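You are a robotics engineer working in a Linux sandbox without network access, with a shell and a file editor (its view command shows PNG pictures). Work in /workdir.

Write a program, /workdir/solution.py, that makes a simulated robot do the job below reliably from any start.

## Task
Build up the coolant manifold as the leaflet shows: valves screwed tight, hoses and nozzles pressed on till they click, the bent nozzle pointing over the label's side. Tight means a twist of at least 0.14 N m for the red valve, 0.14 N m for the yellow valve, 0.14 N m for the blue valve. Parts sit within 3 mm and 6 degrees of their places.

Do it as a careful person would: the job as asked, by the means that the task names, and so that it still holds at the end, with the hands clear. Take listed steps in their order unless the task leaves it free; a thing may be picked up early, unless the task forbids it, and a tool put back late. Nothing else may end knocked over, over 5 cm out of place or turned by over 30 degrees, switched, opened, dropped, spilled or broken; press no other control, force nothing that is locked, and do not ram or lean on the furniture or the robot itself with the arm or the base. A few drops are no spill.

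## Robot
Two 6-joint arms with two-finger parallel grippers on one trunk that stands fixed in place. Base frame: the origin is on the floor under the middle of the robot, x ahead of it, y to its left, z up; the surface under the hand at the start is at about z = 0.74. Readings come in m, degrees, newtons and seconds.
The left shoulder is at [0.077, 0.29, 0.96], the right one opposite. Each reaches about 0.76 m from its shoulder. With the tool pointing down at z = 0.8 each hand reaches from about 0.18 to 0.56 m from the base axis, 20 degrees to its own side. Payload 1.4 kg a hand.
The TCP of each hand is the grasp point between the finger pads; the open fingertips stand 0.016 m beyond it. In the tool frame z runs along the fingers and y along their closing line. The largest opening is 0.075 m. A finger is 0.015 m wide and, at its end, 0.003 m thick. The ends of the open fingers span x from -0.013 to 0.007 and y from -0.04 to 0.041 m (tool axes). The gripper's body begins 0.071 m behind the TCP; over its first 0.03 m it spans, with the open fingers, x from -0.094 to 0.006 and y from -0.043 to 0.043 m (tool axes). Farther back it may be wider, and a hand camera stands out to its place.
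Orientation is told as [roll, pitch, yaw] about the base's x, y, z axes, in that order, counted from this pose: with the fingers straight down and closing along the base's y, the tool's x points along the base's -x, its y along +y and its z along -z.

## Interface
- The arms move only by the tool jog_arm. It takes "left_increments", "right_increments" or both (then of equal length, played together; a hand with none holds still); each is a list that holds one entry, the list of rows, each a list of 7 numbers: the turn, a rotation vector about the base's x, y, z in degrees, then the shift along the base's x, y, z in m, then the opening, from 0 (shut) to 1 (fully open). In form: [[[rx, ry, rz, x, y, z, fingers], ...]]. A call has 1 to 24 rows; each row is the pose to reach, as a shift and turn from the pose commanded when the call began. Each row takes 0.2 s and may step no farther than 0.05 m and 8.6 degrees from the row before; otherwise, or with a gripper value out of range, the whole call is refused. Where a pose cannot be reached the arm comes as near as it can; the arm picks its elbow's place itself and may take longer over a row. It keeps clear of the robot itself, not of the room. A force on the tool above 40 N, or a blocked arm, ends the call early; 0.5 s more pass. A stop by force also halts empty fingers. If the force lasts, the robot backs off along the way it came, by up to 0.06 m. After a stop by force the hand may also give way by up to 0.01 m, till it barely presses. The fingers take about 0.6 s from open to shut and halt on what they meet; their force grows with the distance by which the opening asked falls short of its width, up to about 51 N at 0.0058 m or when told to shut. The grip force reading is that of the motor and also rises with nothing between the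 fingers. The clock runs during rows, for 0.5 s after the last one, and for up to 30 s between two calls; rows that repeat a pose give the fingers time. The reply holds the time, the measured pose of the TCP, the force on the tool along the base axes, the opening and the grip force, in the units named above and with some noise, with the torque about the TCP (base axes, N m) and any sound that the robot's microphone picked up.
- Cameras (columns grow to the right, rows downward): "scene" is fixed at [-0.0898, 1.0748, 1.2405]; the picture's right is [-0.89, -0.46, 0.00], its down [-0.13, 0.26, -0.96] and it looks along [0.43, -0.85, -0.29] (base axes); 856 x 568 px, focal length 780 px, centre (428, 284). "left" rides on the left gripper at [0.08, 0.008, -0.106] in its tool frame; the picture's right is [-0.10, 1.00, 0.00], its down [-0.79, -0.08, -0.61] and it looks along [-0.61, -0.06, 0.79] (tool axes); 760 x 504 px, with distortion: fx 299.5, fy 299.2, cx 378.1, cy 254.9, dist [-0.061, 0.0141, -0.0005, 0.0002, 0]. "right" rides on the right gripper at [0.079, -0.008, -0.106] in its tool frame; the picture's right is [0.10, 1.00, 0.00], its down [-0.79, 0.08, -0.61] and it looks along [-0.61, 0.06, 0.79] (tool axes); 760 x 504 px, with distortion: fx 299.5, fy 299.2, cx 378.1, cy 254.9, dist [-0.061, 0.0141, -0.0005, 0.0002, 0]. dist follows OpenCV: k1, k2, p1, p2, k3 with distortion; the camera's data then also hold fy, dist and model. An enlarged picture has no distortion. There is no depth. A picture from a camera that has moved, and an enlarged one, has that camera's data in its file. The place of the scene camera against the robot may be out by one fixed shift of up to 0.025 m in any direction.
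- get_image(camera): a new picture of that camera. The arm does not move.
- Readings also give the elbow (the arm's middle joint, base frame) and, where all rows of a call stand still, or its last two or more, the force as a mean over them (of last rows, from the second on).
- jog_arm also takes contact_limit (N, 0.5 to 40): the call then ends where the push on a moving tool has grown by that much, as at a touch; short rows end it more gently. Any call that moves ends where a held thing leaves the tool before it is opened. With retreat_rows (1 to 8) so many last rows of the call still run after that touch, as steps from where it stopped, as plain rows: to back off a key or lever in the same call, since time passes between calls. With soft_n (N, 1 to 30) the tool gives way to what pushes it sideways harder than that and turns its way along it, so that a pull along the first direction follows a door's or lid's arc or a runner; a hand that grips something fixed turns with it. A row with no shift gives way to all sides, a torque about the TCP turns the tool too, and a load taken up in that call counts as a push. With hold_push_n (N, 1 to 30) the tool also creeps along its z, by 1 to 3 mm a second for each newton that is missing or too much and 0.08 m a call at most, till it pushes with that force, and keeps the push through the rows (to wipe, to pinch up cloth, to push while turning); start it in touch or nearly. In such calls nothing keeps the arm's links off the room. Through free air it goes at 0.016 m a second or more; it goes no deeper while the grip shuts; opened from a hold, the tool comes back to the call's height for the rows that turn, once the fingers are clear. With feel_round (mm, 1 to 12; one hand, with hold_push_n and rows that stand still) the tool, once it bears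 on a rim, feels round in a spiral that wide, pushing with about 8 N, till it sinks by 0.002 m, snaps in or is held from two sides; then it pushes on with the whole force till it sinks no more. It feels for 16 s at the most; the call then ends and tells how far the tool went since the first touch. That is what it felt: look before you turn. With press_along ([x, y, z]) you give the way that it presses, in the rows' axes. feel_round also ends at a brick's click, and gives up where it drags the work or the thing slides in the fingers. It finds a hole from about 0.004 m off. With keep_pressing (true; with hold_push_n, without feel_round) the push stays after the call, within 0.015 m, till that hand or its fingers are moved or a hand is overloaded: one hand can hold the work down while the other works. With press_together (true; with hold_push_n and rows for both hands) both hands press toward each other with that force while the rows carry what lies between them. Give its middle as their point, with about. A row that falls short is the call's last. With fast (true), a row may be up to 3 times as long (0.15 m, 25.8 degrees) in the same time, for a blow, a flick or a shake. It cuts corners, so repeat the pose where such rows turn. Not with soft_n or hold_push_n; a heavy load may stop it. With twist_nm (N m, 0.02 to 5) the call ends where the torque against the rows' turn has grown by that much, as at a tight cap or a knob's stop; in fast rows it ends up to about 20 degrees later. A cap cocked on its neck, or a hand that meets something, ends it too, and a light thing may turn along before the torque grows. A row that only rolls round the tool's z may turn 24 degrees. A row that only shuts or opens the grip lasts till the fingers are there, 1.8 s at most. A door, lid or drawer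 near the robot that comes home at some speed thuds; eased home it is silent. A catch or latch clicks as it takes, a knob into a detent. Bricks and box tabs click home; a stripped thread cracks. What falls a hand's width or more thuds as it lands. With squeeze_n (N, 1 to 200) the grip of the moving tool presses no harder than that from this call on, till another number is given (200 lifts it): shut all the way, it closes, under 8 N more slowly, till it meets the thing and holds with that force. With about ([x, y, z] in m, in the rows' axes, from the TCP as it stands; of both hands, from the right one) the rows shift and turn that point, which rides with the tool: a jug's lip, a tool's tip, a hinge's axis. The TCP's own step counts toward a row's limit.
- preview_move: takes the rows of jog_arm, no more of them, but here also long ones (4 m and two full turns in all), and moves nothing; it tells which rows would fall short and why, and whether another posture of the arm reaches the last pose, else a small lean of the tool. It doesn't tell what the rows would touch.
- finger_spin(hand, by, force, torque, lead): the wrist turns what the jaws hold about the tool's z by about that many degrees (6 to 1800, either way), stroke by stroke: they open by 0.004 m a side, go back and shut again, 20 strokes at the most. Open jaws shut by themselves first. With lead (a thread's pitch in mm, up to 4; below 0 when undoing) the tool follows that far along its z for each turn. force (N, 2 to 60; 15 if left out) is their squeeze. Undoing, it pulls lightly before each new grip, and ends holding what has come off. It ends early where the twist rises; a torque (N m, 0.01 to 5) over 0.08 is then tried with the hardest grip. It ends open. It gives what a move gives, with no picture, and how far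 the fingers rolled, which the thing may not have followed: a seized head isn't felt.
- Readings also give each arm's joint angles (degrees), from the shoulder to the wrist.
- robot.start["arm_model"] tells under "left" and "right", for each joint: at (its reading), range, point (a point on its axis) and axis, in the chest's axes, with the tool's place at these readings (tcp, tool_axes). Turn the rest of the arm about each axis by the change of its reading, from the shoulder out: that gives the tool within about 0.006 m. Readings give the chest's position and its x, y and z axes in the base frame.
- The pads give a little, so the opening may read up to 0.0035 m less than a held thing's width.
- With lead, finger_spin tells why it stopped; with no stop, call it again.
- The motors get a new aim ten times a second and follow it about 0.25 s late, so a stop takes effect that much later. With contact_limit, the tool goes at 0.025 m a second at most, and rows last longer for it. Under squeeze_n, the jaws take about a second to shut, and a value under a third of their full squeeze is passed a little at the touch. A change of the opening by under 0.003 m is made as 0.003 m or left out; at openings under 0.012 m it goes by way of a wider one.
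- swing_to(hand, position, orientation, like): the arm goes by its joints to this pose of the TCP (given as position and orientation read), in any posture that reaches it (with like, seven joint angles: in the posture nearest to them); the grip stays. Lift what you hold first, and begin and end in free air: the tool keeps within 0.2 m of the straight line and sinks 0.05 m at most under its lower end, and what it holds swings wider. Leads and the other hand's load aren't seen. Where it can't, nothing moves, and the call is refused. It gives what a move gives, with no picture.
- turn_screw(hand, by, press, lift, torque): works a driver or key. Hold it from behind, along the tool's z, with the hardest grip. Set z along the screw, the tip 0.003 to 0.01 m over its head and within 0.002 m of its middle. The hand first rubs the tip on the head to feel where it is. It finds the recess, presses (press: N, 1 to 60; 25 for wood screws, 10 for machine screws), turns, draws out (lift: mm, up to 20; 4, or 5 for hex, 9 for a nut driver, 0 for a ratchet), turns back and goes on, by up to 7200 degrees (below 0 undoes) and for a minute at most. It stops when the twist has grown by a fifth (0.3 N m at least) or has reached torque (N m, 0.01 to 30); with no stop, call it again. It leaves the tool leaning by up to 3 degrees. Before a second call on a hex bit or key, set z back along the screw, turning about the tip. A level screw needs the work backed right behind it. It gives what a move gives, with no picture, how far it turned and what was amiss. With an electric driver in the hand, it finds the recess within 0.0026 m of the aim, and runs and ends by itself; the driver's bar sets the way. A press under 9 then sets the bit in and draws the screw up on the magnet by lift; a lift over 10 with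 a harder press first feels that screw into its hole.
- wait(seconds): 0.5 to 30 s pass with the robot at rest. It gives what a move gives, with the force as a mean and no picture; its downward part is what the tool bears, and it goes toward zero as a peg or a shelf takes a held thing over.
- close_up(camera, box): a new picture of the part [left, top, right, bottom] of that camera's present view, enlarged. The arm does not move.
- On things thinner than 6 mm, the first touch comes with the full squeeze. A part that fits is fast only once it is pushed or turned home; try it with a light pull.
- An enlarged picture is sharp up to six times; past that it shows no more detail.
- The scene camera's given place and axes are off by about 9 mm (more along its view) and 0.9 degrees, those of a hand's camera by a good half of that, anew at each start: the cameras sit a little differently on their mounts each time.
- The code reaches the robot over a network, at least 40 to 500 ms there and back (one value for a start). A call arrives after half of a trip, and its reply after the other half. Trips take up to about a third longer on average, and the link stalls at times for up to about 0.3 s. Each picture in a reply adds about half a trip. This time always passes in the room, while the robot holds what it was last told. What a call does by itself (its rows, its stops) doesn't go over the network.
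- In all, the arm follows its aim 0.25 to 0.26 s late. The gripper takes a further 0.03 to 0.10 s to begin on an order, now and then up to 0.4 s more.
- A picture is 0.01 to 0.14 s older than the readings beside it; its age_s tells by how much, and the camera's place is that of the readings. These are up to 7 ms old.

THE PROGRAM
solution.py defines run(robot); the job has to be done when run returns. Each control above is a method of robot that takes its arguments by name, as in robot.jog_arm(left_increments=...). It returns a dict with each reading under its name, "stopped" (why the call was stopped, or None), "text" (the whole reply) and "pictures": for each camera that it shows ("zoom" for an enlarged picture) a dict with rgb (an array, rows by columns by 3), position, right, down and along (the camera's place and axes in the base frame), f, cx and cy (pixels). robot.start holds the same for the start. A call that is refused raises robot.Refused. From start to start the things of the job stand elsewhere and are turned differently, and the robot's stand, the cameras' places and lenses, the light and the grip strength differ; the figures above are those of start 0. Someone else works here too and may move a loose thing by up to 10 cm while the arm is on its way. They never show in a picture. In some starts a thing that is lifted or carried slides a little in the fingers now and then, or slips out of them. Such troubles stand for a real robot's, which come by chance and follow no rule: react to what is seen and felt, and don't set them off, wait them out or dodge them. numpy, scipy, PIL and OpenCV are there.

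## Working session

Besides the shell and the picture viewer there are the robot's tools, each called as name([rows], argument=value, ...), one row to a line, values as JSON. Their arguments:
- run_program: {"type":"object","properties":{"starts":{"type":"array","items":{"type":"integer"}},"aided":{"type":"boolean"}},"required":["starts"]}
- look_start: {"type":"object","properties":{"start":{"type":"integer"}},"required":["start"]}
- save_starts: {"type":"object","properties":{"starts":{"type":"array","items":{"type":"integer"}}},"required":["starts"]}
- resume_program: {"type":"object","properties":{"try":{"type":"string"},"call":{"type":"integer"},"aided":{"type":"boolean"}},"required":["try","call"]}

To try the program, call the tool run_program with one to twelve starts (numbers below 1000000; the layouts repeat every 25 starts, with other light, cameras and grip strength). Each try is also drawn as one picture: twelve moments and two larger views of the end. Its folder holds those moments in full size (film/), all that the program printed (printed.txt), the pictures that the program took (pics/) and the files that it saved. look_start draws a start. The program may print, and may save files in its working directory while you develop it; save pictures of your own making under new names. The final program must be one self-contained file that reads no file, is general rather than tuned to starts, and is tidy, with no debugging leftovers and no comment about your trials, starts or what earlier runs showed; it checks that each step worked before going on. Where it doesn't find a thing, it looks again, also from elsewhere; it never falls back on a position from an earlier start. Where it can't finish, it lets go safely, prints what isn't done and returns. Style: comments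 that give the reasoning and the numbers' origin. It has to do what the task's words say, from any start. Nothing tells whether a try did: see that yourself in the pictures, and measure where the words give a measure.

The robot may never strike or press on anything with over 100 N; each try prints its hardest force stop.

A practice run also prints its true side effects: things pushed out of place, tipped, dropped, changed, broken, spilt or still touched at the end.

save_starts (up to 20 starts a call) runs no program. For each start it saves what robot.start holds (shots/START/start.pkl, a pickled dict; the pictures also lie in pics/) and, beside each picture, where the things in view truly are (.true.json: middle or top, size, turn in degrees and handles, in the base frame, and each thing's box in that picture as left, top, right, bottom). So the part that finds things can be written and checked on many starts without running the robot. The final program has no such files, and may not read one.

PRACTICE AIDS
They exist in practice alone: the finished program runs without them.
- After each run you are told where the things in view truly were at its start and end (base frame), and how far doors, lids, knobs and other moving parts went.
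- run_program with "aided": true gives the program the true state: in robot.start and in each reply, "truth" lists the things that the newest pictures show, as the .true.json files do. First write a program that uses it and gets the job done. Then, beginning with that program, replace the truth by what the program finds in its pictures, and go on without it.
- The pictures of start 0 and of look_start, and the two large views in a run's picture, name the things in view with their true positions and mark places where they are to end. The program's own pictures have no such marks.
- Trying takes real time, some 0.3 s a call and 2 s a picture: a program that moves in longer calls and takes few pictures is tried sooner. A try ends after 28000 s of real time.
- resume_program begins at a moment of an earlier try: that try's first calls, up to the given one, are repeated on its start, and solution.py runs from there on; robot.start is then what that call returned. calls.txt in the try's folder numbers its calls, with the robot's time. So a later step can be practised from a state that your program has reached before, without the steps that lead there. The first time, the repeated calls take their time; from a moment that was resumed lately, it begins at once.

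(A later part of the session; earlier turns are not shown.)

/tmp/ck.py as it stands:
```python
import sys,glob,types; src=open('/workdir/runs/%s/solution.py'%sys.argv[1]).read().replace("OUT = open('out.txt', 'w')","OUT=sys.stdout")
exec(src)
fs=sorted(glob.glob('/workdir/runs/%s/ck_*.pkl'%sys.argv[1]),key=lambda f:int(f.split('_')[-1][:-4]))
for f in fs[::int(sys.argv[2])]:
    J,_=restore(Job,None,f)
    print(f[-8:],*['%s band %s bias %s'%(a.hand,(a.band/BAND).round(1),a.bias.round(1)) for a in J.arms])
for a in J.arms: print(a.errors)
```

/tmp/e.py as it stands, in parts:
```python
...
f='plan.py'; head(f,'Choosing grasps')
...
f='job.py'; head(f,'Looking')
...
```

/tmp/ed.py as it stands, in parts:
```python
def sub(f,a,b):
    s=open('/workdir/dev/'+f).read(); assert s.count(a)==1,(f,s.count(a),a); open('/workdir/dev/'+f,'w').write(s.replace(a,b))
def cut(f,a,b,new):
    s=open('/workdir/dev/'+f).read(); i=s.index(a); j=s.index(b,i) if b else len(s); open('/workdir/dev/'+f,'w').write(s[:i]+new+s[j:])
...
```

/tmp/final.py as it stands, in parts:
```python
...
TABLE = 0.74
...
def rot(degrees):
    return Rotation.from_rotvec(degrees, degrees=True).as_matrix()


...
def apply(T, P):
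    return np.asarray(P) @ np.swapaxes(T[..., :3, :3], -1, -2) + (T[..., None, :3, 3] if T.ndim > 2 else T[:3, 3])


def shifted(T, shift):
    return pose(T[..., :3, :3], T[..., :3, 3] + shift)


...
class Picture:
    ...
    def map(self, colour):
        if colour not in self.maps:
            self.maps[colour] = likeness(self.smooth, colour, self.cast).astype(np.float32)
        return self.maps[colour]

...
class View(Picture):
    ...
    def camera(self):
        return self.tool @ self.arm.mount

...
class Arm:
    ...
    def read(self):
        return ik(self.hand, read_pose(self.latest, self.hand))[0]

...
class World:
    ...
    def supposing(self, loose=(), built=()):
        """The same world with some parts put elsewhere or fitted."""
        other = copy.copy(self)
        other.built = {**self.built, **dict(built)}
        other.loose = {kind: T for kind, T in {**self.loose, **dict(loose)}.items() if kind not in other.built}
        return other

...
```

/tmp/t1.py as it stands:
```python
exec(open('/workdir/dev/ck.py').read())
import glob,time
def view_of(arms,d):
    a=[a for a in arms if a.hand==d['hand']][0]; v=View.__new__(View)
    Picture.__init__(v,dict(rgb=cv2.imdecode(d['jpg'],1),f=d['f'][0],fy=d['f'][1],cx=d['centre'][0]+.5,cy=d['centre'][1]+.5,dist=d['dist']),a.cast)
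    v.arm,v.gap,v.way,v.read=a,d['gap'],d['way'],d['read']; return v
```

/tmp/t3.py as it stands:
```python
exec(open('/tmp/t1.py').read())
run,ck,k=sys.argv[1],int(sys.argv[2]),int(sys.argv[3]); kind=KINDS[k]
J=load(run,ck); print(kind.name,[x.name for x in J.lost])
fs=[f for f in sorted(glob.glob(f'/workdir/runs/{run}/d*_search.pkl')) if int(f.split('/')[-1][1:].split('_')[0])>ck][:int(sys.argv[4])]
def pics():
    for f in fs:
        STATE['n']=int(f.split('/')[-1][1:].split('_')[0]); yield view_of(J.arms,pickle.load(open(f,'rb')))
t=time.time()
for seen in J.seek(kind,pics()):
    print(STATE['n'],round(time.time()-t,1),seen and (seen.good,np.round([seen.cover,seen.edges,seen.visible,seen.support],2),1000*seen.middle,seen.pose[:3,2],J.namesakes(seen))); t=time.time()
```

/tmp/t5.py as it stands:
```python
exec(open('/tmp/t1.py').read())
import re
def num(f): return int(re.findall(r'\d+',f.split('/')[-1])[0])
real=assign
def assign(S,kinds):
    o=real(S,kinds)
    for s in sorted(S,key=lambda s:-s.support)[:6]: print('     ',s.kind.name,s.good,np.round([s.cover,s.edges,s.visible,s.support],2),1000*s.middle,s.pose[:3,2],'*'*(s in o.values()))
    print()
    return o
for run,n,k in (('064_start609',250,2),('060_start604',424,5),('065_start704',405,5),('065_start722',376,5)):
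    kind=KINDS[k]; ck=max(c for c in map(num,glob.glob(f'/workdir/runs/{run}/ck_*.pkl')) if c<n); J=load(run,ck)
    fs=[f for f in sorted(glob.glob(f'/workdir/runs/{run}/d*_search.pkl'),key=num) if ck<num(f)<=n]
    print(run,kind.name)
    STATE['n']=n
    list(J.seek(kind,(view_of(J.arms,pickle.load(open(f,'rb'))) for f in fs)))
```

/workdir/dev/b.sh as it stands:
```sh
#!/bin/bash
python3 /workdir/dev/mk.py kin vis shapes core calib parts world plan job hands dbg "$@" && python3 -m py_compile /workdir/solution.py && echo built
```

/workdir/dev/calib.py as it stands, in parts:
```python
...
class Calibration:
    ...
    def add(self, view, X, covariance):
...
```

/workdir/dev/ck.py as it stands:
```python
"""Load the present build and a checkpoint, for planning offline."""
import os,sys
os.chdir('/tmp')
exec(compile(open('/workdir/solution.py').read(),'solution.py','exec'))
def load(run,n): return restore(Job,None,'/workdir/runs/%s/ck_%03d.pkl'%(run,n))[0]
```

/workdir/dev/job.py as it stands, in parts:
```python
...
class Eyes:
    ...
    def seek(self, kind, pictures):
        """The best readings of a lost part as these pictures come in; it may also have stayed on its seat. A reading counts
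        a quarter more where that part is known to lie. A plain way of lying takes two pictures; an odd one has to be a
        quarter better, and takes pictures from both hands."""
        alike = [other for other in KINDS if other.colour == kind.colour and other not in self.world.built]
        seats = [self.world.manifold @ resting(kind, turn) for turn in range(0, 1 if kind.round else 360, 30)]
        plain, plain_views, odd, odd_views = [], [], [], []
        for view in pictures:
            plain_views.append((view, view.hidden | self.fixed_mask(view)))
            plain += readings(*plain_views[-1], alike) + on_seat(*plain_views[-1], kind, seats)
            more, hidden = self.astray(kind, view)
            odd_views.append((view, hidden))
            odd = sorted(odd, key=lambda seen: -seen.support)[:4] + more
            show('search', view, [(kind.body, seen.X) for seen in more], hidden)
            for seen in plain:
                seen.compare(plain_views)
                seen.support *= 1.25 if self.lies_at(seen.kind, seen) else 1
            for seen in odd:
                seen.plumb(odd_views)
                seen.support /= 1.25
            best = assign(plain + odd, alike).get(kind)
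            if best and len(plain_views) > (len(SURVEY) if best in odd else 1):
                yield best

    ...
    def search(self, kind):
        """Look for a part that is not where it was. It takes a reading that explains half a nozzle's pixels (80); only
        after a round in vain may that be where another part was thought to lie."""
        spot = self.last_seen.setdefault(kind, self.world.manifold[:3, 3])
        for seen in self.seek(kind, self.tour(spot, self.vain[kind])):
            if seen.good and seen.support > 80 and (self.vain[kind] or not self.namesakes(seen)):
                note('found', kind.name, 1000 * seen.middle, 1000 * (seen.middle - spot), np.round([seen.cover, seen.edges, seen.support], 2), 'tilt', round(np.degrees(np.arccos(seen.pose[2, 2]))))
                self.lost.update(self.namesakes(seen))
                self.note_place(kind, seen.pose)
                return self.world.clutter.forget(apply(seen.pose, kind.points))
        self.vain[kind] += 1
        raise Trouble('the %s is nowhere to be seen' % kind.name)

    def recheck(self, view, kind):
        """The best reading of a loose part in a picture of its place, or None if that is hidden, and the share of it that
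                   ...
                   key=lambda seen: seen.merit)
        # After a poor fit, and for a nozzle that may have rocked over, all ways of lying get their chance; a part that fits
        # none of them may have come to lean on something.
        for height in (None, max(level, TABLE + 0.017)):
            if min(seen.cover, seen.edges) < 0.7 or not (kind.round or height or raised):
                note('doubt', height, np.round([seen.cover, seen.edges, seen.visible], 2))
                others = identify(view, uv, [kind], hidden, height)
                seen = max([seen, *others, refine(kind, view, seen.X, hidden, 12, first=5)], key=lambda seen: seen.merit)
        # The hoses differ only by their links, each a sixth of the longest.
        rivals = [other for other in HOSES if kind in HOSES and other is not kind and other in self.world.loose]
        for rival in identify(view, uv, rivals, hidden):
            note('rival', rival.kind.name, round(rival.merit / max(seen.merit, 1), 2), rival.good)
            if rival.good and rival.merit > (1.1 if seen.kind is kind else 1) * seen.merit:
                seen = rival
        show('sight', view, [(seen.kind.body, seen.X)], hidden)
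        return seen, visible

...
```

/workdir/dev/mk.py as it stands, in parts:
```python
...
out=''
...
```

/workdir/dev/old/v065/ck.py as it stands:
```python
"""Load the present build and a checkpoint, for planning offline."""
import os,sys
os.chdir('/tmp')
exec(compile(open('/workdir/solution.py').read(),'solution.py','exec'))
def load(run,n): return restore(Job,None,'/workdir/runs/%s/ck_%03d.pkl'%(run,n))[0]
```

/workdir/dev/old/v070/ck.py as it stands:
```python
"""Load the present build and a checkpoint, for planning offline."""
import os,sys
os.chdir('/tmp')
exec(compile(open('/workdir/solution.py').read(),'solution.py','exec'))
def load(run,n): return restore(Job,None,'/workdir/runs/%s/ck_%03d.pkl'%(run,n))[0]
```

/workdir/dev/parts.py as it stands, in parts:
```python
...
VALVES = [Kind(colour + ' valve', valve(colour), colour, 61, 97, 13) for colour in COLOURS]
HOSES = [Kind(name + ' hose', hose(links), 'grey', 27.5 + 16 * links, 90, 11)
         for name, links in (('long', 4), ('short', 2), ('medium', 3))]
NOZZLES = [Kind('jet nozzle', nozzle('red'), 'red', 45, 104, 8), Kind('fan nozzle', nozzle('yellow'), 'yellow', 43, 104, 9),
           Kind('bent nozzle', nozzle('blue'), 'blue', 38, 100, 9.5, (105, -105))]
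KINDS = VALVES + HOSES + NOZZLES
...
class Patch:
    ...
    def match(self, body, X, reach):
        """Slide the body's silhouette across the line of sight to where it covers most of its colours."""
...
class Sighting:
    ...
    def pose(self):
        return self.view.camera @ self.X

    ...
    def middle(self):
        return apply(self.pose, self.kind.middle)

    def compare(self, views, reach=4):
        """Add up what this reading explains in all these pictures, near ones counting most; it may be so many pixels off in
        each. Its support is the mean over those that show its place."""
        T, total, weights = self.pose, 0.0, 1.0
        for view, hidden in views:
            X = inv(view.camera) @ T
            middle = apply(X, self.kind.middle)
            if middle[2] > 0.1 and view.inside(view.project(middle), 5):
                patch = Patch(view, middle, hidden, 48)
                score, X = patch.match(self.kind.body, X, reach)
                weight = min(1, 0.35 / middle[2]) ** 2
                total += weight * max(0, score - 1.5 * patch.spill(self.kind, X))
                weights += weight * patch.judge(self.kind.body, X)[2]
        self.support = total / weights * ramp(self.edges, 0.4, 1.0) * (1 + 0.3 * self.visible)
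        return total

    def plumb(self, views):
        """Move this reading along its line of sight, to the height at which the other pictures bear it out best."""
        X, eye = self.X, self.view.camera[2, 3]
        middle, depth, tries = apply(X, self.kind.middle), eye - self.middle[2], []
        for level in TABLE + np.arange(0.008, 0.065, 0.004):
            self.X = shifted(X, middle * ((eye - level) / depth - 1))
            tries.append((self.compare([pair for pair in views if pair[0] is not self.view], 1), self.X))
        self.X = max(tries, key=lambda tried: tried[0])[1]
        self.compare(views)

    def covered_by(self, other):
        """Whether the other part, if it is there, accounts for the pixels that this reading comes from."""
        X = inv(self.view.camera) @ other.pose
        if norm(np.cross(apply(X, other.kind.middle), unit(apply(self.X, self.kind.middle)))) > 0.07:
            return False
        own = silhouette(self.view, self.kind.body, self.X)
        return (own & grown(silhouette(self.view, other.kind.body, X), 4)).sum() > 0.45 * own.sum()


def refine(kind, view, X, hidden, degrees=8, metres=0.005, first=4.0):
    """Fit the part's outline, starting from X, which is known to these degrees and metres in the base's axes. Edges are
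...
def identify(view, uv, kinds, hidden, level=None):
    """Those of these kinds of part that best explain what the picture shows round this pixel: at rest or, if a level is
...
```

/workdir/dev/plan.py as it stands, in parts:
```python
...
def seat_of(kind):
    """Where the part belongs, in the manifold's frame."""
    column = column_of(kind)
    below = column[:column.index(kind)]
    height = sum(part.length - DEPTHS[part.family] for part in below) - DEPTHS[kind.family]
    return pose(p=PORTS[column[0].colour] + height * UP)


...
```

View /tmp/m.png

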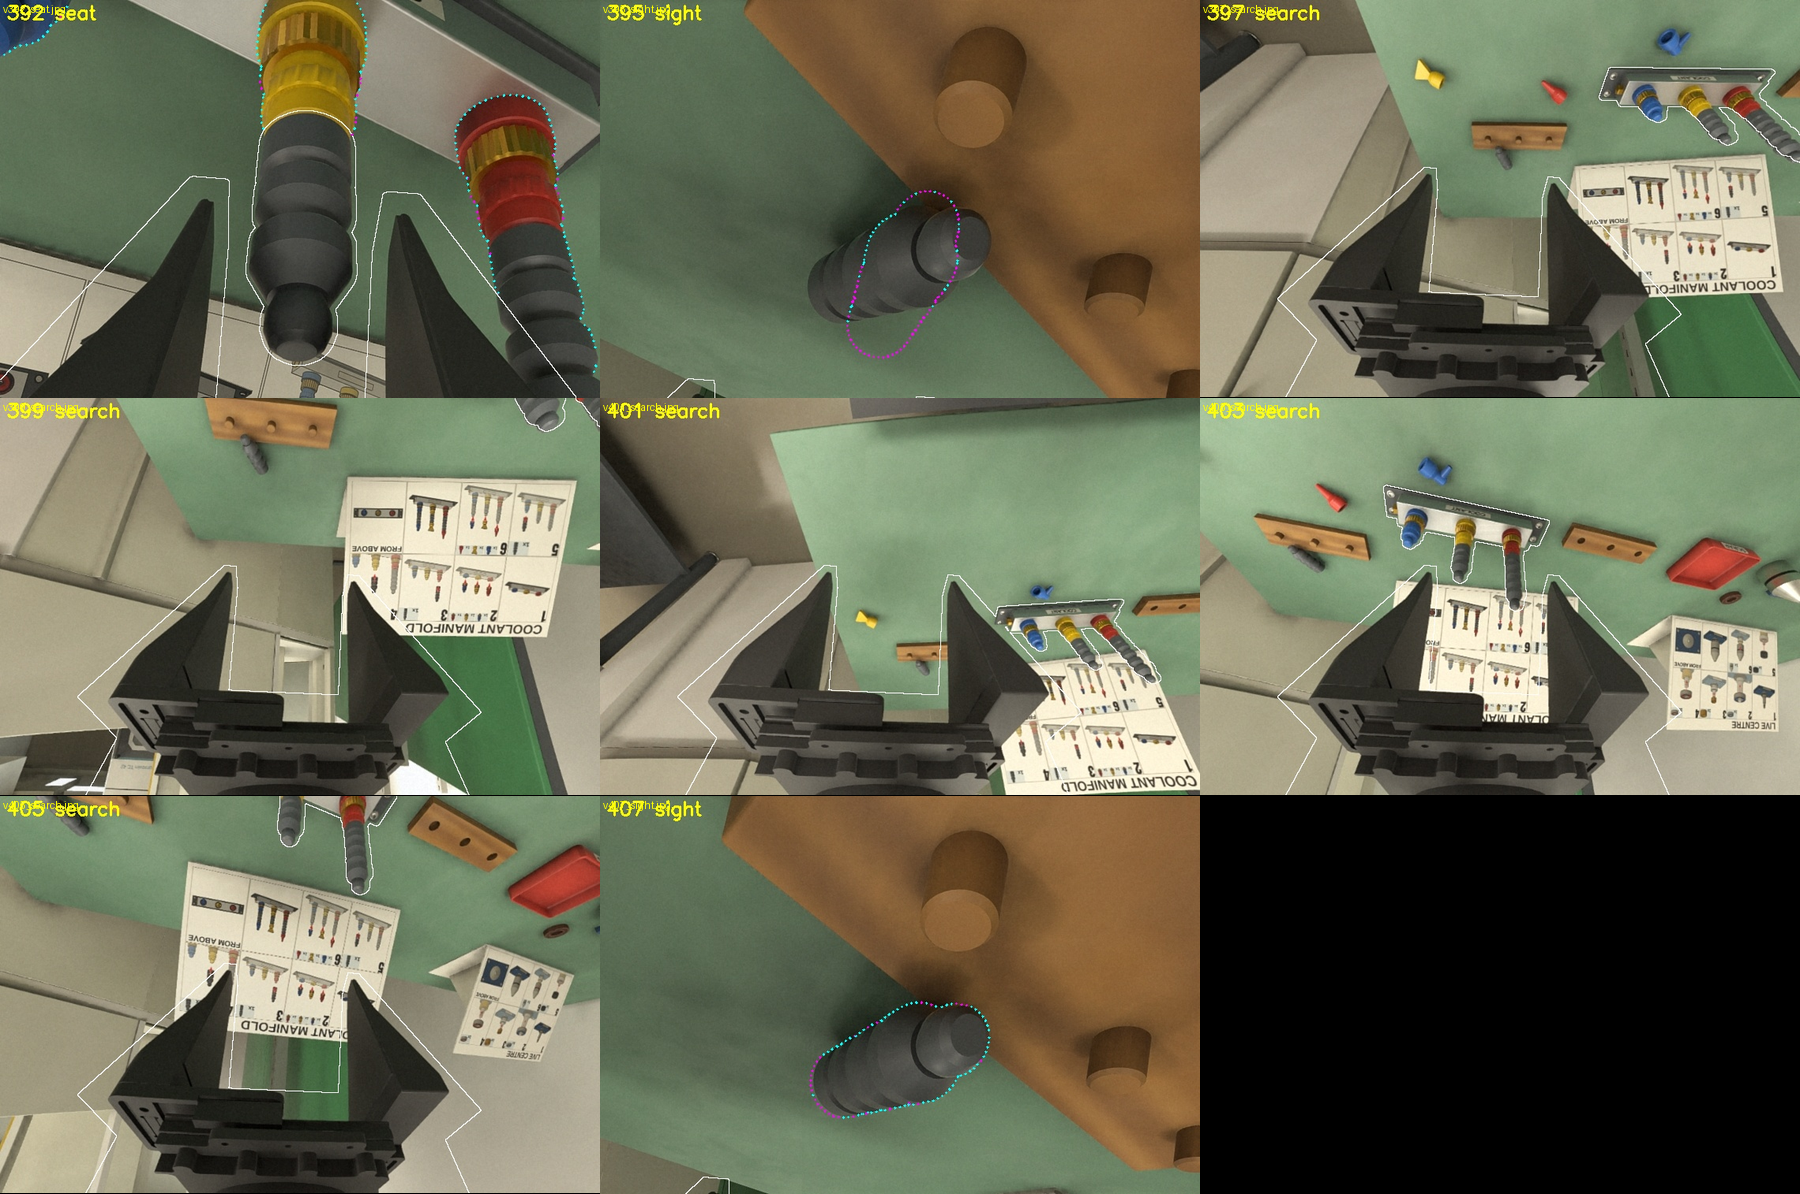

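```bash
cd /workdir/dev; cat > /tmp/e4.py <<'EOF'
exec(open('/tmp/ed.py').read())
cut('parts.py','    def compare(self, views','    def compare(self, views','''    def lifted(self, height):
        """X moved along the line of sight, till the part's lowest point is this high over the bench."""
        rise = TABLE + height - apply(self.pose, self.kind.points)[:, 2].min()
        return shifted(self.X, apply(self.X, self.kind.middle) * rise / (self.middle[2] - self.view.camera[2, 3]))

''')
cut('parts.py','    def plumb(self, views):','    def covered_by(','''    def plumb(self, views):
        """Move this reading to the height at which the other pictures bear it out best; the rings are 40 mm high."""
        tries = []
        for self.X in [self.lifted(height) for height in np.arange(0, 0.045, 0.004)]:
            tries.append((self.compare([pair for pair in views if pair[0] is not self.view], 1), self.X))
        self.X = max(tries, key=lambda tried: tried[0])[1]
        self.compare(views)

''')
sub('parts.py','''        for self.X in [self.lifted(height) for height in np.arange(0, 0.045, 0.004)]:
            tries.append((self.compare([pair for pair in views if pair[0] is not self.view], 1), self.X))''','''        for height in np.arange(0, 0.045, 0.004):
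            self.X = self.lifted(height)
            tries.append((self.compare([pair for pair in views if pair[0] is not self.view], 1), self.X))''')
sub('job.py','''        # The hoses differ only''','''        if apply(seen.pose, kind.points)[:, 2].min() < TABLE - 0.005:
            seen = refine(kind, view, seen.lifted(0), hidden, 6, 0.0025)
        # The hoses differ only''')
sub('job.py','best = assign(plain + odd, alike).get(kind)','best = assign([seen for seen in plain + odd if seen.good or seen.kind is not kind], alike).get(kind)')
sub('job.py','if seen.good and seen.support > 80','if seen.support > 80')
EOF
python3 /tmp/e4.py && ./b.sh y2; cd /tmp; sed -i 's/\[:6\]/[:2]/' t5.py; python3 t5.py; python3 /tmp/t3.py 070_start820 173 1 8
cat > /tmp/t6.py <<'EOF'
exec(open('/tmp/t1.py').read())
import re
def num(f): return int(re.findall(r'\d+',f.split('/')[-1])[0])
runs=sorted(r.split('/')[-1] for p in sys.argv[1:] for r in glob.glob('/workdir/runs/'+p))
log=[]
def note(*a): log.append(a)
def show(*a): pass
for run in runs:
    if not os.path.exists(f'/workdir/runs/{run}/out.txt'): continue
    cks=sorted(num(f) for f in glob.glob(f'/workdir/runs/{run}/ck_*.pkl')); seen_ck=set()
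    for line in open(f'/workdir/runs/{run}/out.txt'):
        m=re.match(r'\[(\d+) \d+s\] sight (\w+ hose) (\w+) (\[[^\]]*\])',line)
        if not m: continue
        n=int(m[1]); kind=[k for k in KINDS if k.name==m[2]][0]
        ck=max([c for c in cks if c<n],default=None)
        if ck is None or (ck,kind) in seen_ck: continue
        seen_ck.add((ck,kind)); J=load(run,ck)
        if kind not in J.world.loose: continue
        view=view_of(J.arms,pickle.load(open(f'/workdir/runs/{run}/d{n:03d}_sight.pkl','rb'))); log.clear()
        s,vis=J.recheck(view,kind)
        r=[(a[1][0],a[2],bool(a[3])) for a in log if a[0]=='rival']
        print(run,n,kind.name,m[3],m[4],s and (bool(s.good),np.round([s.cover,s.edges,s.visible],2)),'SWITCH'*bool(s and s.kind is not kind),r and max(r,key=lambda x:x[1]),flush=True)
EOF
(python3 t6.py '064_*' '068_*' '070_*' > r1.txt 2>&1 &  python3 t6.py '065_*' '060_*' > r2.txt 2>&1; wait); cat r1.txt r2.txt | wc -l; cat r1.txt r2.txt | grep -E "SWITCH|False|Error|\((1\.|0\.9)|float64\((1\.|0\.9)"
```

```text
built
064_start609 blue valve
      blue valve True [  0.58   0.91   1.   232.62] [251.48  27.84 754.54] [-0.63  0.75 -0.23] *
      bent nozzle True [  0.96   0.73   0.75 184.76] [ 414.08 -113.83  748.95] [-0.88 -0.44 -0.17] *

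      bent nozzle True [  0.96   0.95   1.   503.83] [ 412.64 -112.63  749.39] [-0.89 -0.43 -0.12] *
      bent nozzle True [  0.96   0.73   0.75 287.73] [ 414.08 -113.83  748.95] [-0.88 -0.44 -0.17] 

060_start604 medium hose
      medium hose True [  0.78   0.93   1.   168.73] [ 682.77 -363.65  758.38] [ 0.91  0.22 -0.36] *
      medium hose True [  0.75   0.84   1.   144.2 ] [ 668.55 -368.02  761.64] [-0.92 -0.25  0.3 ] 

      medium hose True [  0.78   0.93   1.   323.34] [ 678.86 -363.79  762.38] [ 0.91  0.22 -0.36] *
      medium hose True [  0.75   0.84   1.   282.13] [ 668.55 -368.02  761.64] [-0.92 -0.25  0.3 ] 

065_start704 medium hose
      medium hose True [  0.59   0.83   1.   118.56] [ 682.02 -365.12  755.84] [ 0.92  0.27 -0.28] *
      medium hose True [  0.64   0.82   1.   116.69] [ 669.34 -368.26  761.28] [-0.92 -0.26  0.29] 

      medium hose True [  0.59   0.83   1.   248.06] [ 682.02 -365.12  755.84] [ 0.92  0.27 -0.28] *
      medium hose True [  0.64   0.82   1.   244.43] [ 669.34 -368.26  761.28] [-0.92 -0.26  0.29] 

      medium hose True [  0.59   0.83   1.   254.71] [ 682.02 -365.12  755.84] [ 0.92  0.27 -0.28] *
      medium hose True [  0.64   0.82   1.   249.51] [ 669.34 -368.26  761.28] [-0.92 -0.26  0.29] 

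      medium hose True [  0.59   0.83   1.   284.48] [ 682.02 -365.12  755.84] [ 0.92  0.27 -0.28] *
      medium hose True [  0.64   0.82   1.   280.31] [ 669.34 -368.26  761.28] [-0.92 -0.26  0.29] 

      medium hose True [  0.59   0.83   1.   330.29] [ 682.02 -365.12  755.84] [ 0.92  0.27 -0.28] *
      medium hose True [  0.64   0.82   1.   317.72] [ 669.34 -368.26  761.28] [-0.92 -0.26  0.29] 

065_start722 medium hose
      medium hose True [  0.68   0.76   1.   224.52] [535.6  -63.97 750.55] [-0.47 -0.88  0.01] *
      medium hose True [  0.57   0.75   1.   168.43] [530.19 -62.62 756.51] [-0.2  -0.93 -0.3 ] 

      medium hose True [  0.68   0.76   1.   259.54] [535.6  -63.97 750.55] [-0.47 -0.88  0.01] *
      short hose True [  0.64   0.82   0.72 213.91] [539.07 -57.14 751.84] [0.51 0.86 0.01] 

yellow valve ['yellow valve']
190 8.4 (np.True_, array([  0.78,   0.97,   1.  , 477.6 ]), array([463.26,  24.77, 777.17]), array([ 0.77,  0.64, -0.1 ]), [])
192 2.4 (np.True_, array([  0.78,   0.97,   1.  , 477.5 ]), array([463.26,  24.77, 777.17]), array([ 0.77,  0.64, -0.1 ]), [])
202
064_start602 332 short hose True [0.81 0.91 1.  ] (True, array([0.81, 0.89, 1.  ]))  ('m', np.float64(0.56), False)
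064_start605 400 short hose True [0.83 0.87 1.  ] (True, array([0.85, 0.86, 1.  ]))  ('m', np.float64(0.52), False)
064_start609 390 short hose True [0.82 0.98 1.  ] (True, array([0.82, 0.97, 1.  ]))  ('m', np.float64(0.51), False)
064_start619 427 short hose True [0.78 0.82 1.  ] (True, array([0.8 , 0.83, 1.  ]))  ('m', np.float64(0.52), False)
064_start619 489 medium hose True [0.78 0.73 1.  ] (False, array([0.68, 0.42, 1.  ]))  []
064_start620 405 short hose False [-1.    0.01  0.84] (False, array([-1.  ,  0.01,  0.84]))  []
064_start620 411 short hose True [0.8  0.85 1.  ] (True, array([0.78, 0.83, 1.  ]))  ('m', np.float64(0.53), False)
064_start620 426 short hose False [-1.    0.02  1.  ] (False, array([-1.  ,  0.03,  1.  ]))  []
064_start620 433 short hose True [0.75 0.78 1.  ] (True, array([0.76, 0.8 , 1.  ]))  ('m', np.float64(0.7), False)
064_start620 455 short hose True [0.82 0.85 1.  ] (True, array([0.82, 0.81, 1.  ]))  ('m', np.float64(0.6), False)
064_start629 331 short hose True [0.78 0.83 1.  ] (True, array([0.78, 0.84, 1.  ]))  ('m', np.float64(0.49), False)
064_start629 395 medium hose True [0.81 0.91 1.  ] (False, array([0.71, 0.51, 1.  ]))  []
064_start635 390 short hose True [0.61 0.89 1.  ] (True, array([0.65, 0.86, 1.  ]))  ('m', np.float64(0.6), False)
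064_start635 409 short hose True [0.8  0.97 1.  ] (True, array([0.81, 0.97, 1.  ]))  ('m', np.float64(0.5), False)
064_start638 393 short hose True [0.76 0.76 0.85] (True, array([0.77, 0.77, 0.85]))  ('m', np.float64(0.98), True)
064_start638 422 short hose True [0.87 0.84 1.  ] (True, array([0.87, 0.81, 1.  ]))  ('m', np.float64(0.6), False)
068_start809 346 short hose False [-1.  0.  1.] (False, array([-1.,  0.,  1.]))  []
068_start809 352 short hose True [0.8  0.91 1.  ] (True, array([0.8 , 0.92, 1.  ]))  ('m', np.float64(0.54), False)
068_start810 353 long hose True [0.82 0.99 1.  ] (True, array([0.81, 0.97, 1.  ]))  ('m', np.float64(0.9), True)
068_start810 388 short hose True [0.6  0.86 1.  ] (True, array([0.58, 0.84, 1.  ]))  ('m', np.float64(0.63), False)
068_start812 52 medium hose True [0.61 0.9  0.94] (True, array([0.61, 0.89, 0.94]))  ('l', np.float64(0.68), False)
068_start812 398 short hose True [0.85 0.83 0.33] (True, array([0.86, 0.79, 0.34]))  ('m', np.float64(0.72), False)
068_start812 415 short hose True [0.79 0.89 1.  ] (True, array([0.8 , 0.89, 1.  ]))  ('m', np.float64(0.51), False)
068_start813 382 short hose True [0.77 0.87 1.  ] (True, array([0.79, 0.85, 1.  ]))  ('m', np.float64(0.48), False)
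068_start814 364 short hose True [0.78 0.85 1.  ] (True, array([0.8 , 0.87, 1.  ]))  ('m', np.float64(0.5), False)
068_start819 339 short hose False [-0.38  0.5   0.05] (False, array([-0.19,  0.48,  0.04]))  []
068_start819 348 short hose True [0.77 0.92 1.  ] (True, array([0.76, 0.91, 1.  ]))  ('m', np.float64(0.53), False)
068_start819 393 medium hose True [0.78 0.79 1.  ] (False, array([0.68, 0.37, 1.  ]))  []
068_start822 366 short hose True [0.76 0.94 1.  ] (True, array([0.77, 0.92, 1.  ]))  ('m', np.float64(0.54), False)
070_start800 350 short hose True [0.76 0.81 1.  ] (True, array([0.76, 0.72, 1.  ]))  ('m', np.float64(0.56), False)
070_start800 403 short hose True [0.79 0.9  1.  ] (True, array([0.81, 0.9 , 1.  ]))  ('m', np.float64(0.52), False)
070_start801 338 short hose True [0.81 0.96 1.  ] (True, array([0.81, 0.97, 1.  ]))  ('m', np.float64(0.51), False)
070_start804 308 long hose True [0.84 0.94 0.87] (True, array([0.81, 0.97, 0.87]))  ('m', np.float64(0.61), False)
070_start804 345 short hose False [-1.  0.  1.] (False, array([-1.,  0.,  1.]))  []
070_start804 352 short hose True [0.82 0.95 1.  ] (True, array([0.82, 0.95, 1.  ]))  ('m', np.float64(0.47), False)
070_start804 388 medium hose True [0.83 0.73 1.  ] (False, array([0.66, 0.36, 1.  ]))  []
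070_start805 469 short hose True [0.82 0.91 1.  ] (True, array([0.82, 0.88, 1.  ]))  ('m', np.float64(0.63), False)
070_start805 487 short hose True [0.78 0.98 1.  ] (True, array([0.79, 0.98, 1.  ]))  ('m', np.float64(0.46), False)
070_start805 504 short hose True [0.84 0.99 1.  ] (True, array([0.85, 0.99, 1.  ]))  ('m', np.float64(0.48), False)
070_start808 410 long hose False [-0.68  0.6   0.25] (False, array([-0.68,  0.57,  0.25]))  []
070_start808 450 long hose False [0.92 0.52 1.  ] (True, array([0.85, 0.94, 0.97])) SWITCH ('m', np.float64(1.24), True)
070_start808 458 long hose False [0.6  0.35 0.94] (True, array([0.81, 0.96, 0.87]))  ('s', np.float64(0.77), True)
070_start808 465 long hose False [-0.54  0.14  0.88] (False, array([-0.5 ,  0.2 ,  0.88]))  []
070_start808 476 long hose False [0.57 0.41 0.91] (True, array([0.85, 0.94, 0.92])) SWITCH ('m', np.float64(1.43), True)
070_start808 483 long hose False [0.98 0.31 0.92] (False, array([0.97, 0.31, 0.91]))  []
070_start808 492 long hose False [0.93 0.5  0.95] (True, array([0.85, 0.93, 0.97])) SWITCH ('m', np.float64(1.29), True)
070_start808 527 long hose False [0.96 0.25 0.82] (False, array([0.82, 0.49, 0.83]))  []
070_start808 538 long hose False [0.54 0.37 0.9 ] (True, array([0.86, 0.95, 0.91])) SWITCH ('m', np.float64(1.17), True)
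070_start808 579 long hose False [0.79 0.38 0.69] (False, array([0.8 , 0.32, 0.68]))  []
070_start808 587 long hose False [-1.    0.01  1.  ] (False, array([-1.  ,  0.02,  1.  ]))  []
070_start808 594 long hose True [0.92 0.55 1.  ] (True, array([0.85, 0.96, 0.95])) SWITCH ('m', np.float64(1.27), True)
070_start808 598 long hose False [0.95 0.49 0.98] (True, array([0.86, 0.93, 0.95])) SWITCH ('m', np.float64(1.28), True)
070_start837 54 medium hose True [0.56 0.88 0.98] (False, array([0.48, 0.88, 0.98]))  ('s', np.float64(0.7), False)
070_start837 361 short hose True [0.56 0.81 0.72] (False, array([0.54, 0.74, 0.72]))  []
070_start837 380 short hose True [0.8  0.91 1.  ] (True, array([0.8 , 0.92, 1.  ]))  ('m', np.float64(0.55), False)
070_start848 344 short hose True [0.74 0.87 1.  ] (True, array([0.74, 0.87, 1.  ]))  ('m', np.float64(0.92), True)
070_start848 362 short hose True [0.79 0.91 1.  ] (True, array([0.81, 0.9 , 1.  ]))  ('m', np.float64(0.54), False)
060_start600 305 long hose True [0.81 0.84 0.86] (True, array([0.78, 0.82, 0.86]))  ('m', np.float64(0.9), False)
060_start601 295 long hose True [0.85 0.98 1.  ] (True, array([0.84, 0.99, 1.  ]))  ('m', np.float64(0.9), True)
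060_start601 339 short hose True [0.75 0.84 1.  ] (True, array([0.73, 0.85, 1.  ]))  ('m', np.float64(0.69), False)
060_start601 354 short hose True [0.8 0.9 1. ] (True, array([0.81, 0.88, 1.  ]))  ('m', np.float64(0.54), False)
060_start604 305 long hose True [0.82 0.92 0.74] (True, array([0.82, 0.92, 0.74]))  ('s', np.float64(0.63), False)
060_start604 351 short hose True [0.78 0.86 1.  ] (True, array([0.78, 0.86, 1.  ]))  ('m', np.float64(0.47), False)
060_start604 418 medium hose False [0.36 0.31 1.  ] (False, array([0.18, 0.25, 1.  ]))  []
060_start604 426 medium hose True [0.85 0.73 1.  ] (False, array([0.52, 0.45, 1.  ]))  []
060_start610 410 short hose True [0.78 0.89 1.  ] (True, array([0.78, 0.9 , 1.  ]))  ('m', np.float64(0.51), False)
060_start613 359 short hose True [0.78 0.89 0.81] (True, array([0.78, 0.89, 0.63])) SWITCH ('m', np.float64(1.13), True)
060_start613 405 medium hose False [-0.54  0.08  1.  ] (False, array([-0.48,  0.08,  1.  ]))  []
060_start613 411 medium hose True [0.59 0.9  1.  ] (False, array([0.46, 0.5 , 1.  ]))  []
060_start613 436 medium hose True [0.55 0.82 1.  ] (False, array([0.4, 0.4, 1. ]))  []
060_start616 371 short hose True [0.79 0.88 1.  ] (True, array([0.8 , 0.86, 1.  ]))  ('m', np.float64(0.49), False)
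060_start622 394 short hose True [0.78 0.93 1.  ] (True, array([0.77, 0.94, 1.  ]))  ('m', np.float64(0.55), False)
060_start623 326 short hose True [0.81 0.89 1.  ] (True, array([0.81, 0.87, 1.  ]))  ('m', np.float64(0.5), False)
065_start701 361 short hose True [0.82 0.94 1.  ] (True, array([0.83, 0.92, 1.  ]))  ('m', np.float64(0.52), False)
065_start703 388 short hose True [0.73 0.91 1.  ] (True, array([0.74, 0.9 , 1.  ]))  ('m', np.float64(0.49), False)
065_start704 346 short hose False [-1.  0.  1.] (False, array([-1.  ,  0.02,  1.  ]))  []
065_start704 353 short hose True [0.8  0.85 1.  ] (True, array([0.79, 0.82, 1.  ]))  ('m', np.float64(0.57), False)
065_start704 395 medium hose False [0.36 0.35 1.  ] (False, array([0.47, 0.32, 1.  ]))  []
065_start704 407 medium hose True [0.7  0.71 1.  ] (False, array([0.52, 0.41, 1.  ]))  []
065_start708 391 short hose False [-1.  0.  1.] (False, array([-1.,  0.,  1.]))  []
065_start708 400 short hose True [0.56 0.87 1.  ] (True, array([0.57, 0.85, 1.  ]))  ('m', np.float64(0.78), False)
065_start712 386 short hose True [0.78 0.86 1.  ] (True, array([0.79, 0.86, 1.  ]))  ('m', np.float64(0.5), False)
065_start714 360 long hose True [0.8 1.  1. ] (True, array([0.79, 1.  , 1.  ]))  ('m', np.float64(0.9), True)
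065_start714 393 short hose True [0.78 0.8  1.  ] (True, array([0.78, 0.78, 1.  ]))  ('m', np.float64(0.61), False)
065_start714 411 short hose False [-1.  0.  1.] (False, array([-1.,  0.,  1.]))  []
065_start714 436 short hose True [0.9  0.68 0.96] (True, array([0.89, 0.69, 0.96]))  ('m', np.float64(0.93), True)
065_start714 481 short hose True [0.8  0.81 1.  ] (True, array([0.82, 0.8 , 1.  ]))  ('m', np.float64(0.53), False)
065_start722 372 medium hose False [-0.35  0.2   0.58] (False, array([0.85, 0.55, 0.09]))  ('l', np.float64(1.13), False)
065_start722 448 short hose True [0.78 0.91 1.  ] (True, array([0.79, 0.87, 1.  ]))  ('m', np.float64(0.55), False)
065_start723 340 short hose True [0.8  0.93 1.  ] (True, array([0.79, 0.93, 1.  ]))  ('m', np.float64(0.51), False)
```

```bash
cd /workdir; ls shots | head -40 | tr '\n' ' '; python3 - <<'EOF'
import json,glob
for s in (4,19,13):
  for f in glob.glob(f'/workdir/shots/{s}/**/*.true.json',recursive=True)[:3]:
    t=json.load(open(f)); t=t.get('things',t) if isinstance(t,dict) else t
    for x in t:
        if 'medium' in x['name']: print(s,x)
EOF
cat > /tmp/t7.py <<'EOF'
exec(open('/tmp/t1.py').read())
kind=HOSES[2]
for run,ck,n in (('070_start804',None,388),('068_start819',None,393),('064_start629',None,395)):
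    import re
    num=lambda f:int(re.findall(r'\d+',f.split('/')[-1])[0])
    ck=max(c for c in map(num,glob.glob(f'/workdir/runs/{run}/ck_*.pkl')) if c<n)
    J=load(run,ck); d=pickle.load(open(f'/workdir/runs/{run}/d{n:03d}_sight.pkl','rb')); view=view_of(J.arms,d)
    hidden=view.hidden; s=refine(kind,view,d['items'][0],hidden,4,0.003)
    p=lambda s:print('  ',np.round([s.cover,s.edges,s.merit],2),1000*s.middle,s.pose[:3,2],'low',round(1000*(apply(s.pose,kind.points)[:,2].min()-TABLE),1))
    print(run,1000*view.camera[:3,3]); p(s)
    for deg,m in ((6,0.0025),(12,0.005),(12,0.01)):
        r=refine(kind,view,s.lifted(0),hidden,deg,m,first=5); p(r); r=refine(kind,view,r.X,hidden,deg,m,first=5); p(r)
    r=s
    for i in range(3): r=refine(kind,view,r.X,hidden,12,0.01); p(r)
EOF
python3 /tmp/t7.py
```

```text
0 1 10 11 12 13 14 15 16 17 18 19 2 20 21 22 23 24 25 26 27 28 29 3 30 31 32 33 34 35 36 37 38 39 4 5 6 7 8 9 4 {'name': 'medium jointed hose', 'centre': [0.683, -0.375, 0.76], 'size': [0.022, 0.022, 0.076], 'yaw': 44.0, 'tilt': 76, 'foot_top_z': [0.739, 0.781], 'box': [675, 366, 727, 389]}
4 {'name': 'medium jointed hose', 'centre': [0.683, -0.375, 0.76], 'size': [0.022, 0.022, 0.076], 'yaw': 44.0, 'tilt': 76, 'foot_top_z': [0.739, 0.781], 'box': [419, 342, 431, 363]}
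4 {'name': 'medium jointed hose', 'centre': [0.683, -0.375, 0.76], 'size': [0.022, 0.022, 0.076], 'yaw': 44.0, 'tilt': 76, 'foot_top_z': [0.739, 0.781]}
19 {'name': 'medium jointed hose', 'centre': [0.702, -0.279, 0.751], 'size': [0.022, 0.022, 0.076], 'yaw': 26.0, 'tilt': 90, 'foot_top_z': [0.74, 0.762], 'box': [338, 269, 388, 284]}
19 {'name': 'medium jointed hose', 'centre': [0.702, -0.279, 0.751], 'size': [0.022, 0.022, 0.076], 'yaw': 26.0, 'tilt': 90, 'foot_top_z': [0.74, 0.762], 'box': [442, 371, 447, 391]}
19 {'name': 'medium jointed hose', 'centre': [0.702, -0.279, 0.751], 'size': [0.022, 0.022, 0.076], 'yaw': 26.0, 'tilt': 90, 'foot_top_z': [0.74, 0.762]}
13 {'name': 'medium jointed hose', 'centre': [0.737, -0.327, 0.751], 'size': [0.022, 0.022, 0.076], 'yaw': 59.0, 'tilt': 90, 'foot_top_z': [0.74, 0.762], 'box': [340, 292, 362, 305]}
13 {'name': 'medium jointed hose', 'centre': [0.737, -0.327, 0.751], 'size': [0.022, 0.022, 0.076], 'yaw': 59.0, 'tilt': 90, 'foot_top_z': [0.74, 0.762], 'box': [435, 363, 450, 376]}
13 {'name': 'medium jointed hose', 'centre': [0.737, -0.327, 0.751], 'size': [0.022, 0.022, 0.076], 'yaw': 59.0, 'tilt': 90, 'foot_top_z': [0.74, 0.762]}
070_start804 [ 592.64 -432.85  827.2 ]
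   [  0.84   0.73 591.23] [ 695.24 -359.67  748.4 ] [ 0.93  0.28 -0.25] low -6.9
   [  0.66   0.48 369.54] [ 686.18 -363.3   751.98] [ 0.94  0.25 -0.22] low -2.7
   [  0.64   0.48 373.48] [ 685.67 -363.23  751.75] [ 0.95  0.24 -0.21] low -2.9
   [  0.71   0.45 358.11] [ 688.87 -362.14  750.76] [ 0.94  0.25 -0.22] low -4.0
   [  0.69   0.46 394.88] [ 687.65 -362.31  750.89] [ 0.95  0.24 -0.21] low -3.8
   [  0.82   0.72 486.82] [ 695.12 -359.75  748.49] [ 0.93  0.28 -0.25] low -6.8
   [  0.84   0.71 577.01] [ 695.23 -359.68  748.4 ] [ 0.93  0.28 -0.25] low -6.9
   [  0.84   0.71 580.58] [ 695.24 -359.67  748.4 ] [ 0.93  0.28 -0.25] low -6.9
   [  0.84   0.71 581.57] [ 695.24 -359.67  748.39] [ 0.93  0.28 -0.25] low -6.9
   [  0.84   0.72 585.23] [ 695.24 -359.67  748.4 ] [ 0.93  0.28 -0.25] low -6.9
068_start819 [ 553.75 -357.22  845.01]
   [  0.75   0.84 555.85] [ 692.91 -274.81  745.36] [-0.9  -0.43  0.02] low -6.5
   [  0.66   0.31 233.86] [ 684.79 -279.94  751.44] [-0.89 -0.44  0.08] low -2.4
   [  0.69   0.41 285.71] [ 685.89 -279.45  751.13] [-0.89 -0.44  0.08] low -3.0
   [  0.76   0.69 425.99] [ 691.9  -275.45  746.38] [-0.9  -0.43  0.04] low -6.0
   [  0.75   0.84 551.74] [ 692.94 -274.79  745.33] [-0.9  -0.43  0.02] low -6.5
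   [  0.75   0.83 486.4 ] [ 692.84 -274.85  745.41] [-0.9  -0.43  0.02] low -6.5
   [  0.75   0.83 556.56] [ 693.04 -274.73  745.25] [-0.9  -0.43  0.02] low -6.5
   [  0.76   0.83 557.74] [ 693.04 -274.73  745.26] [-0.9  -0.43  0.02] low -6.5
   [  0.75   0.83 557.56] [ 693.04 -274.72  745.25] [-0.9  -0.43  0.02] low -6.5
   [  0.75   0.83 557.64] [ 693.04 -274.72  745.25] [-0.9  -0.43  0.02] low -6.5
064_start629 [ 589.23 -435.5   833.54]
   [  0.78   0.93 611.39] [ 679.06 -365.87  753.52] [-0.92 -0.29  0.25] low -6.6
   [  0.71   0.5  304.2 ] [ 675.73 -368.57  756.82] [-0.91 -0.31  0.28] low -4.2
   [  0.76   0.88 523.8 ] [ 678.2  -366.57  754.37] [-0.92 -0.29  0.26] low -6.0
   [  0.75   0.9  481.49] [ 678.53 -366.29  754.04] [-0.92 -0.29  0.26] low -6.2
   [  0.78   0.92 589.52] [ 678.96 -365.95  753.63] [-0.92 -0.29  0.26] low -6.5
   [  0.76   0.92 494.43] [ 678.85 -366.04  753.73] [-0.92 -0.29  0.26] low -6.4
   [  0.79   0.92 597.57] [ 678.98 -365.93  753.6 ] [-0.92 -0.29  0.26] low -6.5
   [  0.79   0.92 600.86] [ 678.99 -365.93  753.6 ] [-0.92 -0.29  0.26] low -6.5
   [  0.79   0.92 601.9 ] [ 678.98 -365.93  753.6 ] [-0.92 -0.29  0.26] low -6.5
   [  0.79   0.92 601.76] [ 678.98 -365.93  753.6 ] [-0.92 -0.29  0.26] low -6.5
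```

```bash
cd /workdir/dev; cat > /tmp/e5.py <<'EOF'
exec(open('/tmp/ed.py').read())
sub('job.py','''        if apply(seen.pose, kind.points)[:, 2].min() < TABLE - 0.005:
            seen = refine(kind, view, seen.lifted(0), hidden, 6, 0.0025)
''','')
cut('job.py','        # The hoses differ only','        show(\'sight\'','''        # The hoses differ only by a link or two, so one that still fits poorly may be another.
        if kind in HOSES and seen.edges < 0.65:
            rivals = identify(view, uv, [other for other in HOSES if other is not kind and other in self.world.loose], hidden)
            seen = max([seen] + [rival for rival in rivals if rival.good and rival.edges > 0.8 and rival.visible > 0.75],
                       key=lambda seen: seen.merit)
''')
cut('parts.py','    def lifted(self','    def compare(','')
cut('parts.py','    def plumb(self, views):','    def covered_by(','''    def plumb(self, views):
        """Move this reading along its line of sight to where the other pictures bear it out best, with its lowest point
        between the bench and the rings' top."""
        X, middle, depth = self.X, apply(self.X, self.kind.middle), self.view.camera[2, 3] - self.middle[2]
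        tries, low = [], apply(self.pose, self.kind.points)[:, 2].min()
        for level in TABLE + np.arange(-0.002, 0.043, 0.004):
            self.X = shifted(X, middle * (low - level) / depth)
            tries.append((self.compare([pair for pair in views if pair[0] is not self.view], 1), self.X))
        self.X = max(tries, key=lambda tried: tried[0])[1]
        self.compare(views)

''')
EOF
python3 /tmp/e5.py && ./b.sh y2; cd /tmp; python3 /tmp/t3.py 070_start820 173 1 7
(python3 t6.py '064_*' '068_*' '070_*' > r1.txt 2>&1 &  python3 t6.py '065_*' '060_*' > r2.txt 2>&1; wait); cat r1.txt r2.txt | wc -l; cat r1.txt r2.txt | grep -E "SWITCH|Error|True .*\(False|False .*\(True" | cut -c1-120
cat > /tmp/t8.py <<'EOF'
exec(open('/tmp/t1.py').read())
J=load('070_start820',173); M=J.world.manifold; J.world.loose.pop(VALVES[1],None)
def lie(kind,x,y,z,heading,tilt=None,roll=None):
    return pose(rot([0,0,heading])@rot([0,tilt or kind.tilt,0])@rot([0,0,kind.rolls[0] if roll is None else roll]),apply(M,np.array([x,y,z])/1000))@pose(p=-kind.middle)
def show_plans(tag,w,kind):
    o=[]
    for p in (plan_direct,plan_any,plan_drag):
        c=p(w,J.arms,kind); o.append(c and (round(c.cost,1),round(1000*c.width)))
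    print(tag,kind.name,o,flush=True)
for z in (37,41):
  for h in (0,20,40,220,-40): show_plans((z,h),J.world.supposing(loose={VALVES[1]:lie(VALVES[1],-3,-39,z,h)}),VALVES[1])
w=J.world.supposing(built={k:seat_of(k) for k in VALVES})
for kind in (HOSES[0],HOSES[1]):
  for h in (0,25,180): show_plans(h,w.supposing(loose={kind:lie(kind,0,-37,39,h)}),kind)
  show_plans('lean',w.supposing(loose={kind:lie(kind,-35,-37,28,0,55)}),kind)
  show_plans('lean',w.supposing(loose={kind:lie(kind,-35,-37,28,180,125)}),kind)
  show_plans('lean back',w.supposing(loose={kind:lie(kind,35,-37,28,0,125)}),kind)
w=J.world.supposing(built={k:seat_of(k) for k in VALVES+HOSES})
for kind in NOZZLES:
  for h in (0,45,90,180): show_plans(h,w.supposing(loose={kind:lie(kind,0,-37,28+1000*(kind.height-TABLE),h)}),kind)
EOF
python3 /tmp/t8.py
```

```text
built
yellow valve ['yellow valve']
190 8.0 (np.True_, array([  0.78,   0.97,   1.  , 470.87]), array([462.17,  24.04, 779.17]), array([ 0.77,  0.64, -0.1 ]), [])
202
070_start808 450 long hose False [0.92 0.52 1.  ] (True, array([0.82, 0.95, 0.87]))  []
070_start808 458 long hose False [0.6  0.35 0.94] (True, array([0.81, 0.96, 0.87]))  []
070_start808 476 long hose False [0.57 0.41 0.91] (True, array([0.85, 0.94, 0.92])) SWITCH []
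070_start808 492 long hose False [0.93 0.5  0.95] (True, array([0.82, 0.94, 0.86]))  []
070_start808 538 long hose False [0.54 0.37 0.9 ] (True, array([0.82, 0.96, 0.82]))  []
070_start808 598 long hose False [0.95 0.49 0.98] (True, array([0.86, 0.95, 0.88]))  []
070_start837 54 medium hose True [0.56 0.88 0.98] (False, array([0.48, 0.88, 0.98]))  []
070_start837 361 short hose True [0.56 0.81 0.72] (False, array([0.54, 0.74, 0.72]))  []
060_start613 436 medium hose True [0.55 0.82 1.  ] (False, array([0.55, 0.8 , 1.  ]))  []
(37, 0) yellow valve [None, (np.float64(8.2), 61), (np.float64(5.5), 0)]
(37, 20) yellow valve [None, (np.float64(8.2), 61), (np.float64(1.1), 0)]
(37, 40) yellow valve [None, (np.float64(8.2), 61), (np.float64(2.0), 0)]
(37, 220) yellow valve [None, (np.float64(8.2), 61), (np.float64(2.3), 0)]
(37, -40) yellow valve [None, (np.float64(8.2), 61), (np.float64(1.1), 0)]
(41, 0) yellow valve [None, (np.float64(8.2), 61), (np.float64(1.7), 0)]
(41, 20) yellow valve [None, (np.float64(8.2), 61), (np.float64(1.0), 0)]
(41, 40) yellow valve [None, (np.float64(7.0), 22), (np.float64(1.0), 0)]
(41, 220) yellow valve [(np.float64(18.9), 22), (np.float64(6.6), 28), (np.float64(1.0), 0)]
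(41, -40) yellow valve [None, (np.float64(7.2), 22), (np.float64(1.0), 0)]
0 long hose [(np.float64(63.6), 22), (np.float64(3.7), 22), (np.float64(6.2), 0)]
25 long hose [None, (np.float64(8.2), 22), (np.float64(5.3), 0)]
180 long hose [None, (np.float64(6.9), 22), (np.float64(14.0), 0)]
lean long hose [(np.float64(22.2), 22), (np.float64(1.2), 22), (np.float64(4.6), 0)]
lean long hose [None, (np.float64(1.7), 22), (np.float64(6.6), 0)]
lean back long hose [None, (np.float64(8.5), 22), (np.float64(33.2), 0)]
0 short hose [None, (np.float64(7.4), 22), (np.float64(14.0), 0)]
25 short hose [None, (np.float64(8.8), 60), (np.float64(6.9), 0)]
180 short hose [None, (np.float64(8.2), 60), (np.float64(18.6), 0)]
lean short hose [None, (np.float64(1.1), 22), (np.float64(6.0), 0)]
lean short hose [None, (np.float64(3.4), 22), (np.float64(11.0), 0)]
lean back short hose [None, (np.float64(10.2), 22), None]
0 jet nozzle [None, (np.float64(22.0), 22), (np.float64(17.7), 0)]
45 jet nozzle [None, (np.float64(52.6), 22), (np.float64(10.9), 0)]
90 jet nozzle [None, (np.float64(50.3), 22), (np.float64(32.8), 0)]
180 jet nozzle [None, None, (np.float64(48.7), 0)]
0 fan nozzle [None, (np.float64(24.0), 22), (np.float64(17.9), 0)]
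45 fan nozzle [None, (np.float64(52.5), 22), (np.float64(10.9), 0)]
90 fan nozzle [None, (np.float64(48.4), 22), (np.float64(28.1), 0)]
180 fan nozzle [None, None, (np.float64(41.5), 0)]
0 bent nozzle [None, (np.float64(28.6), 22), (np.float64(18.1), 0)]
45 bent nozzle [None, (np.float64(50.8), 22), (np.float64(11.9), 0)]
90 bent nozzle [None, (np.float64(51.1), 22), (np.float64(24.3), 0)]
180 bent nozzle [None, None, (np.float64(38.3), 0)]
```

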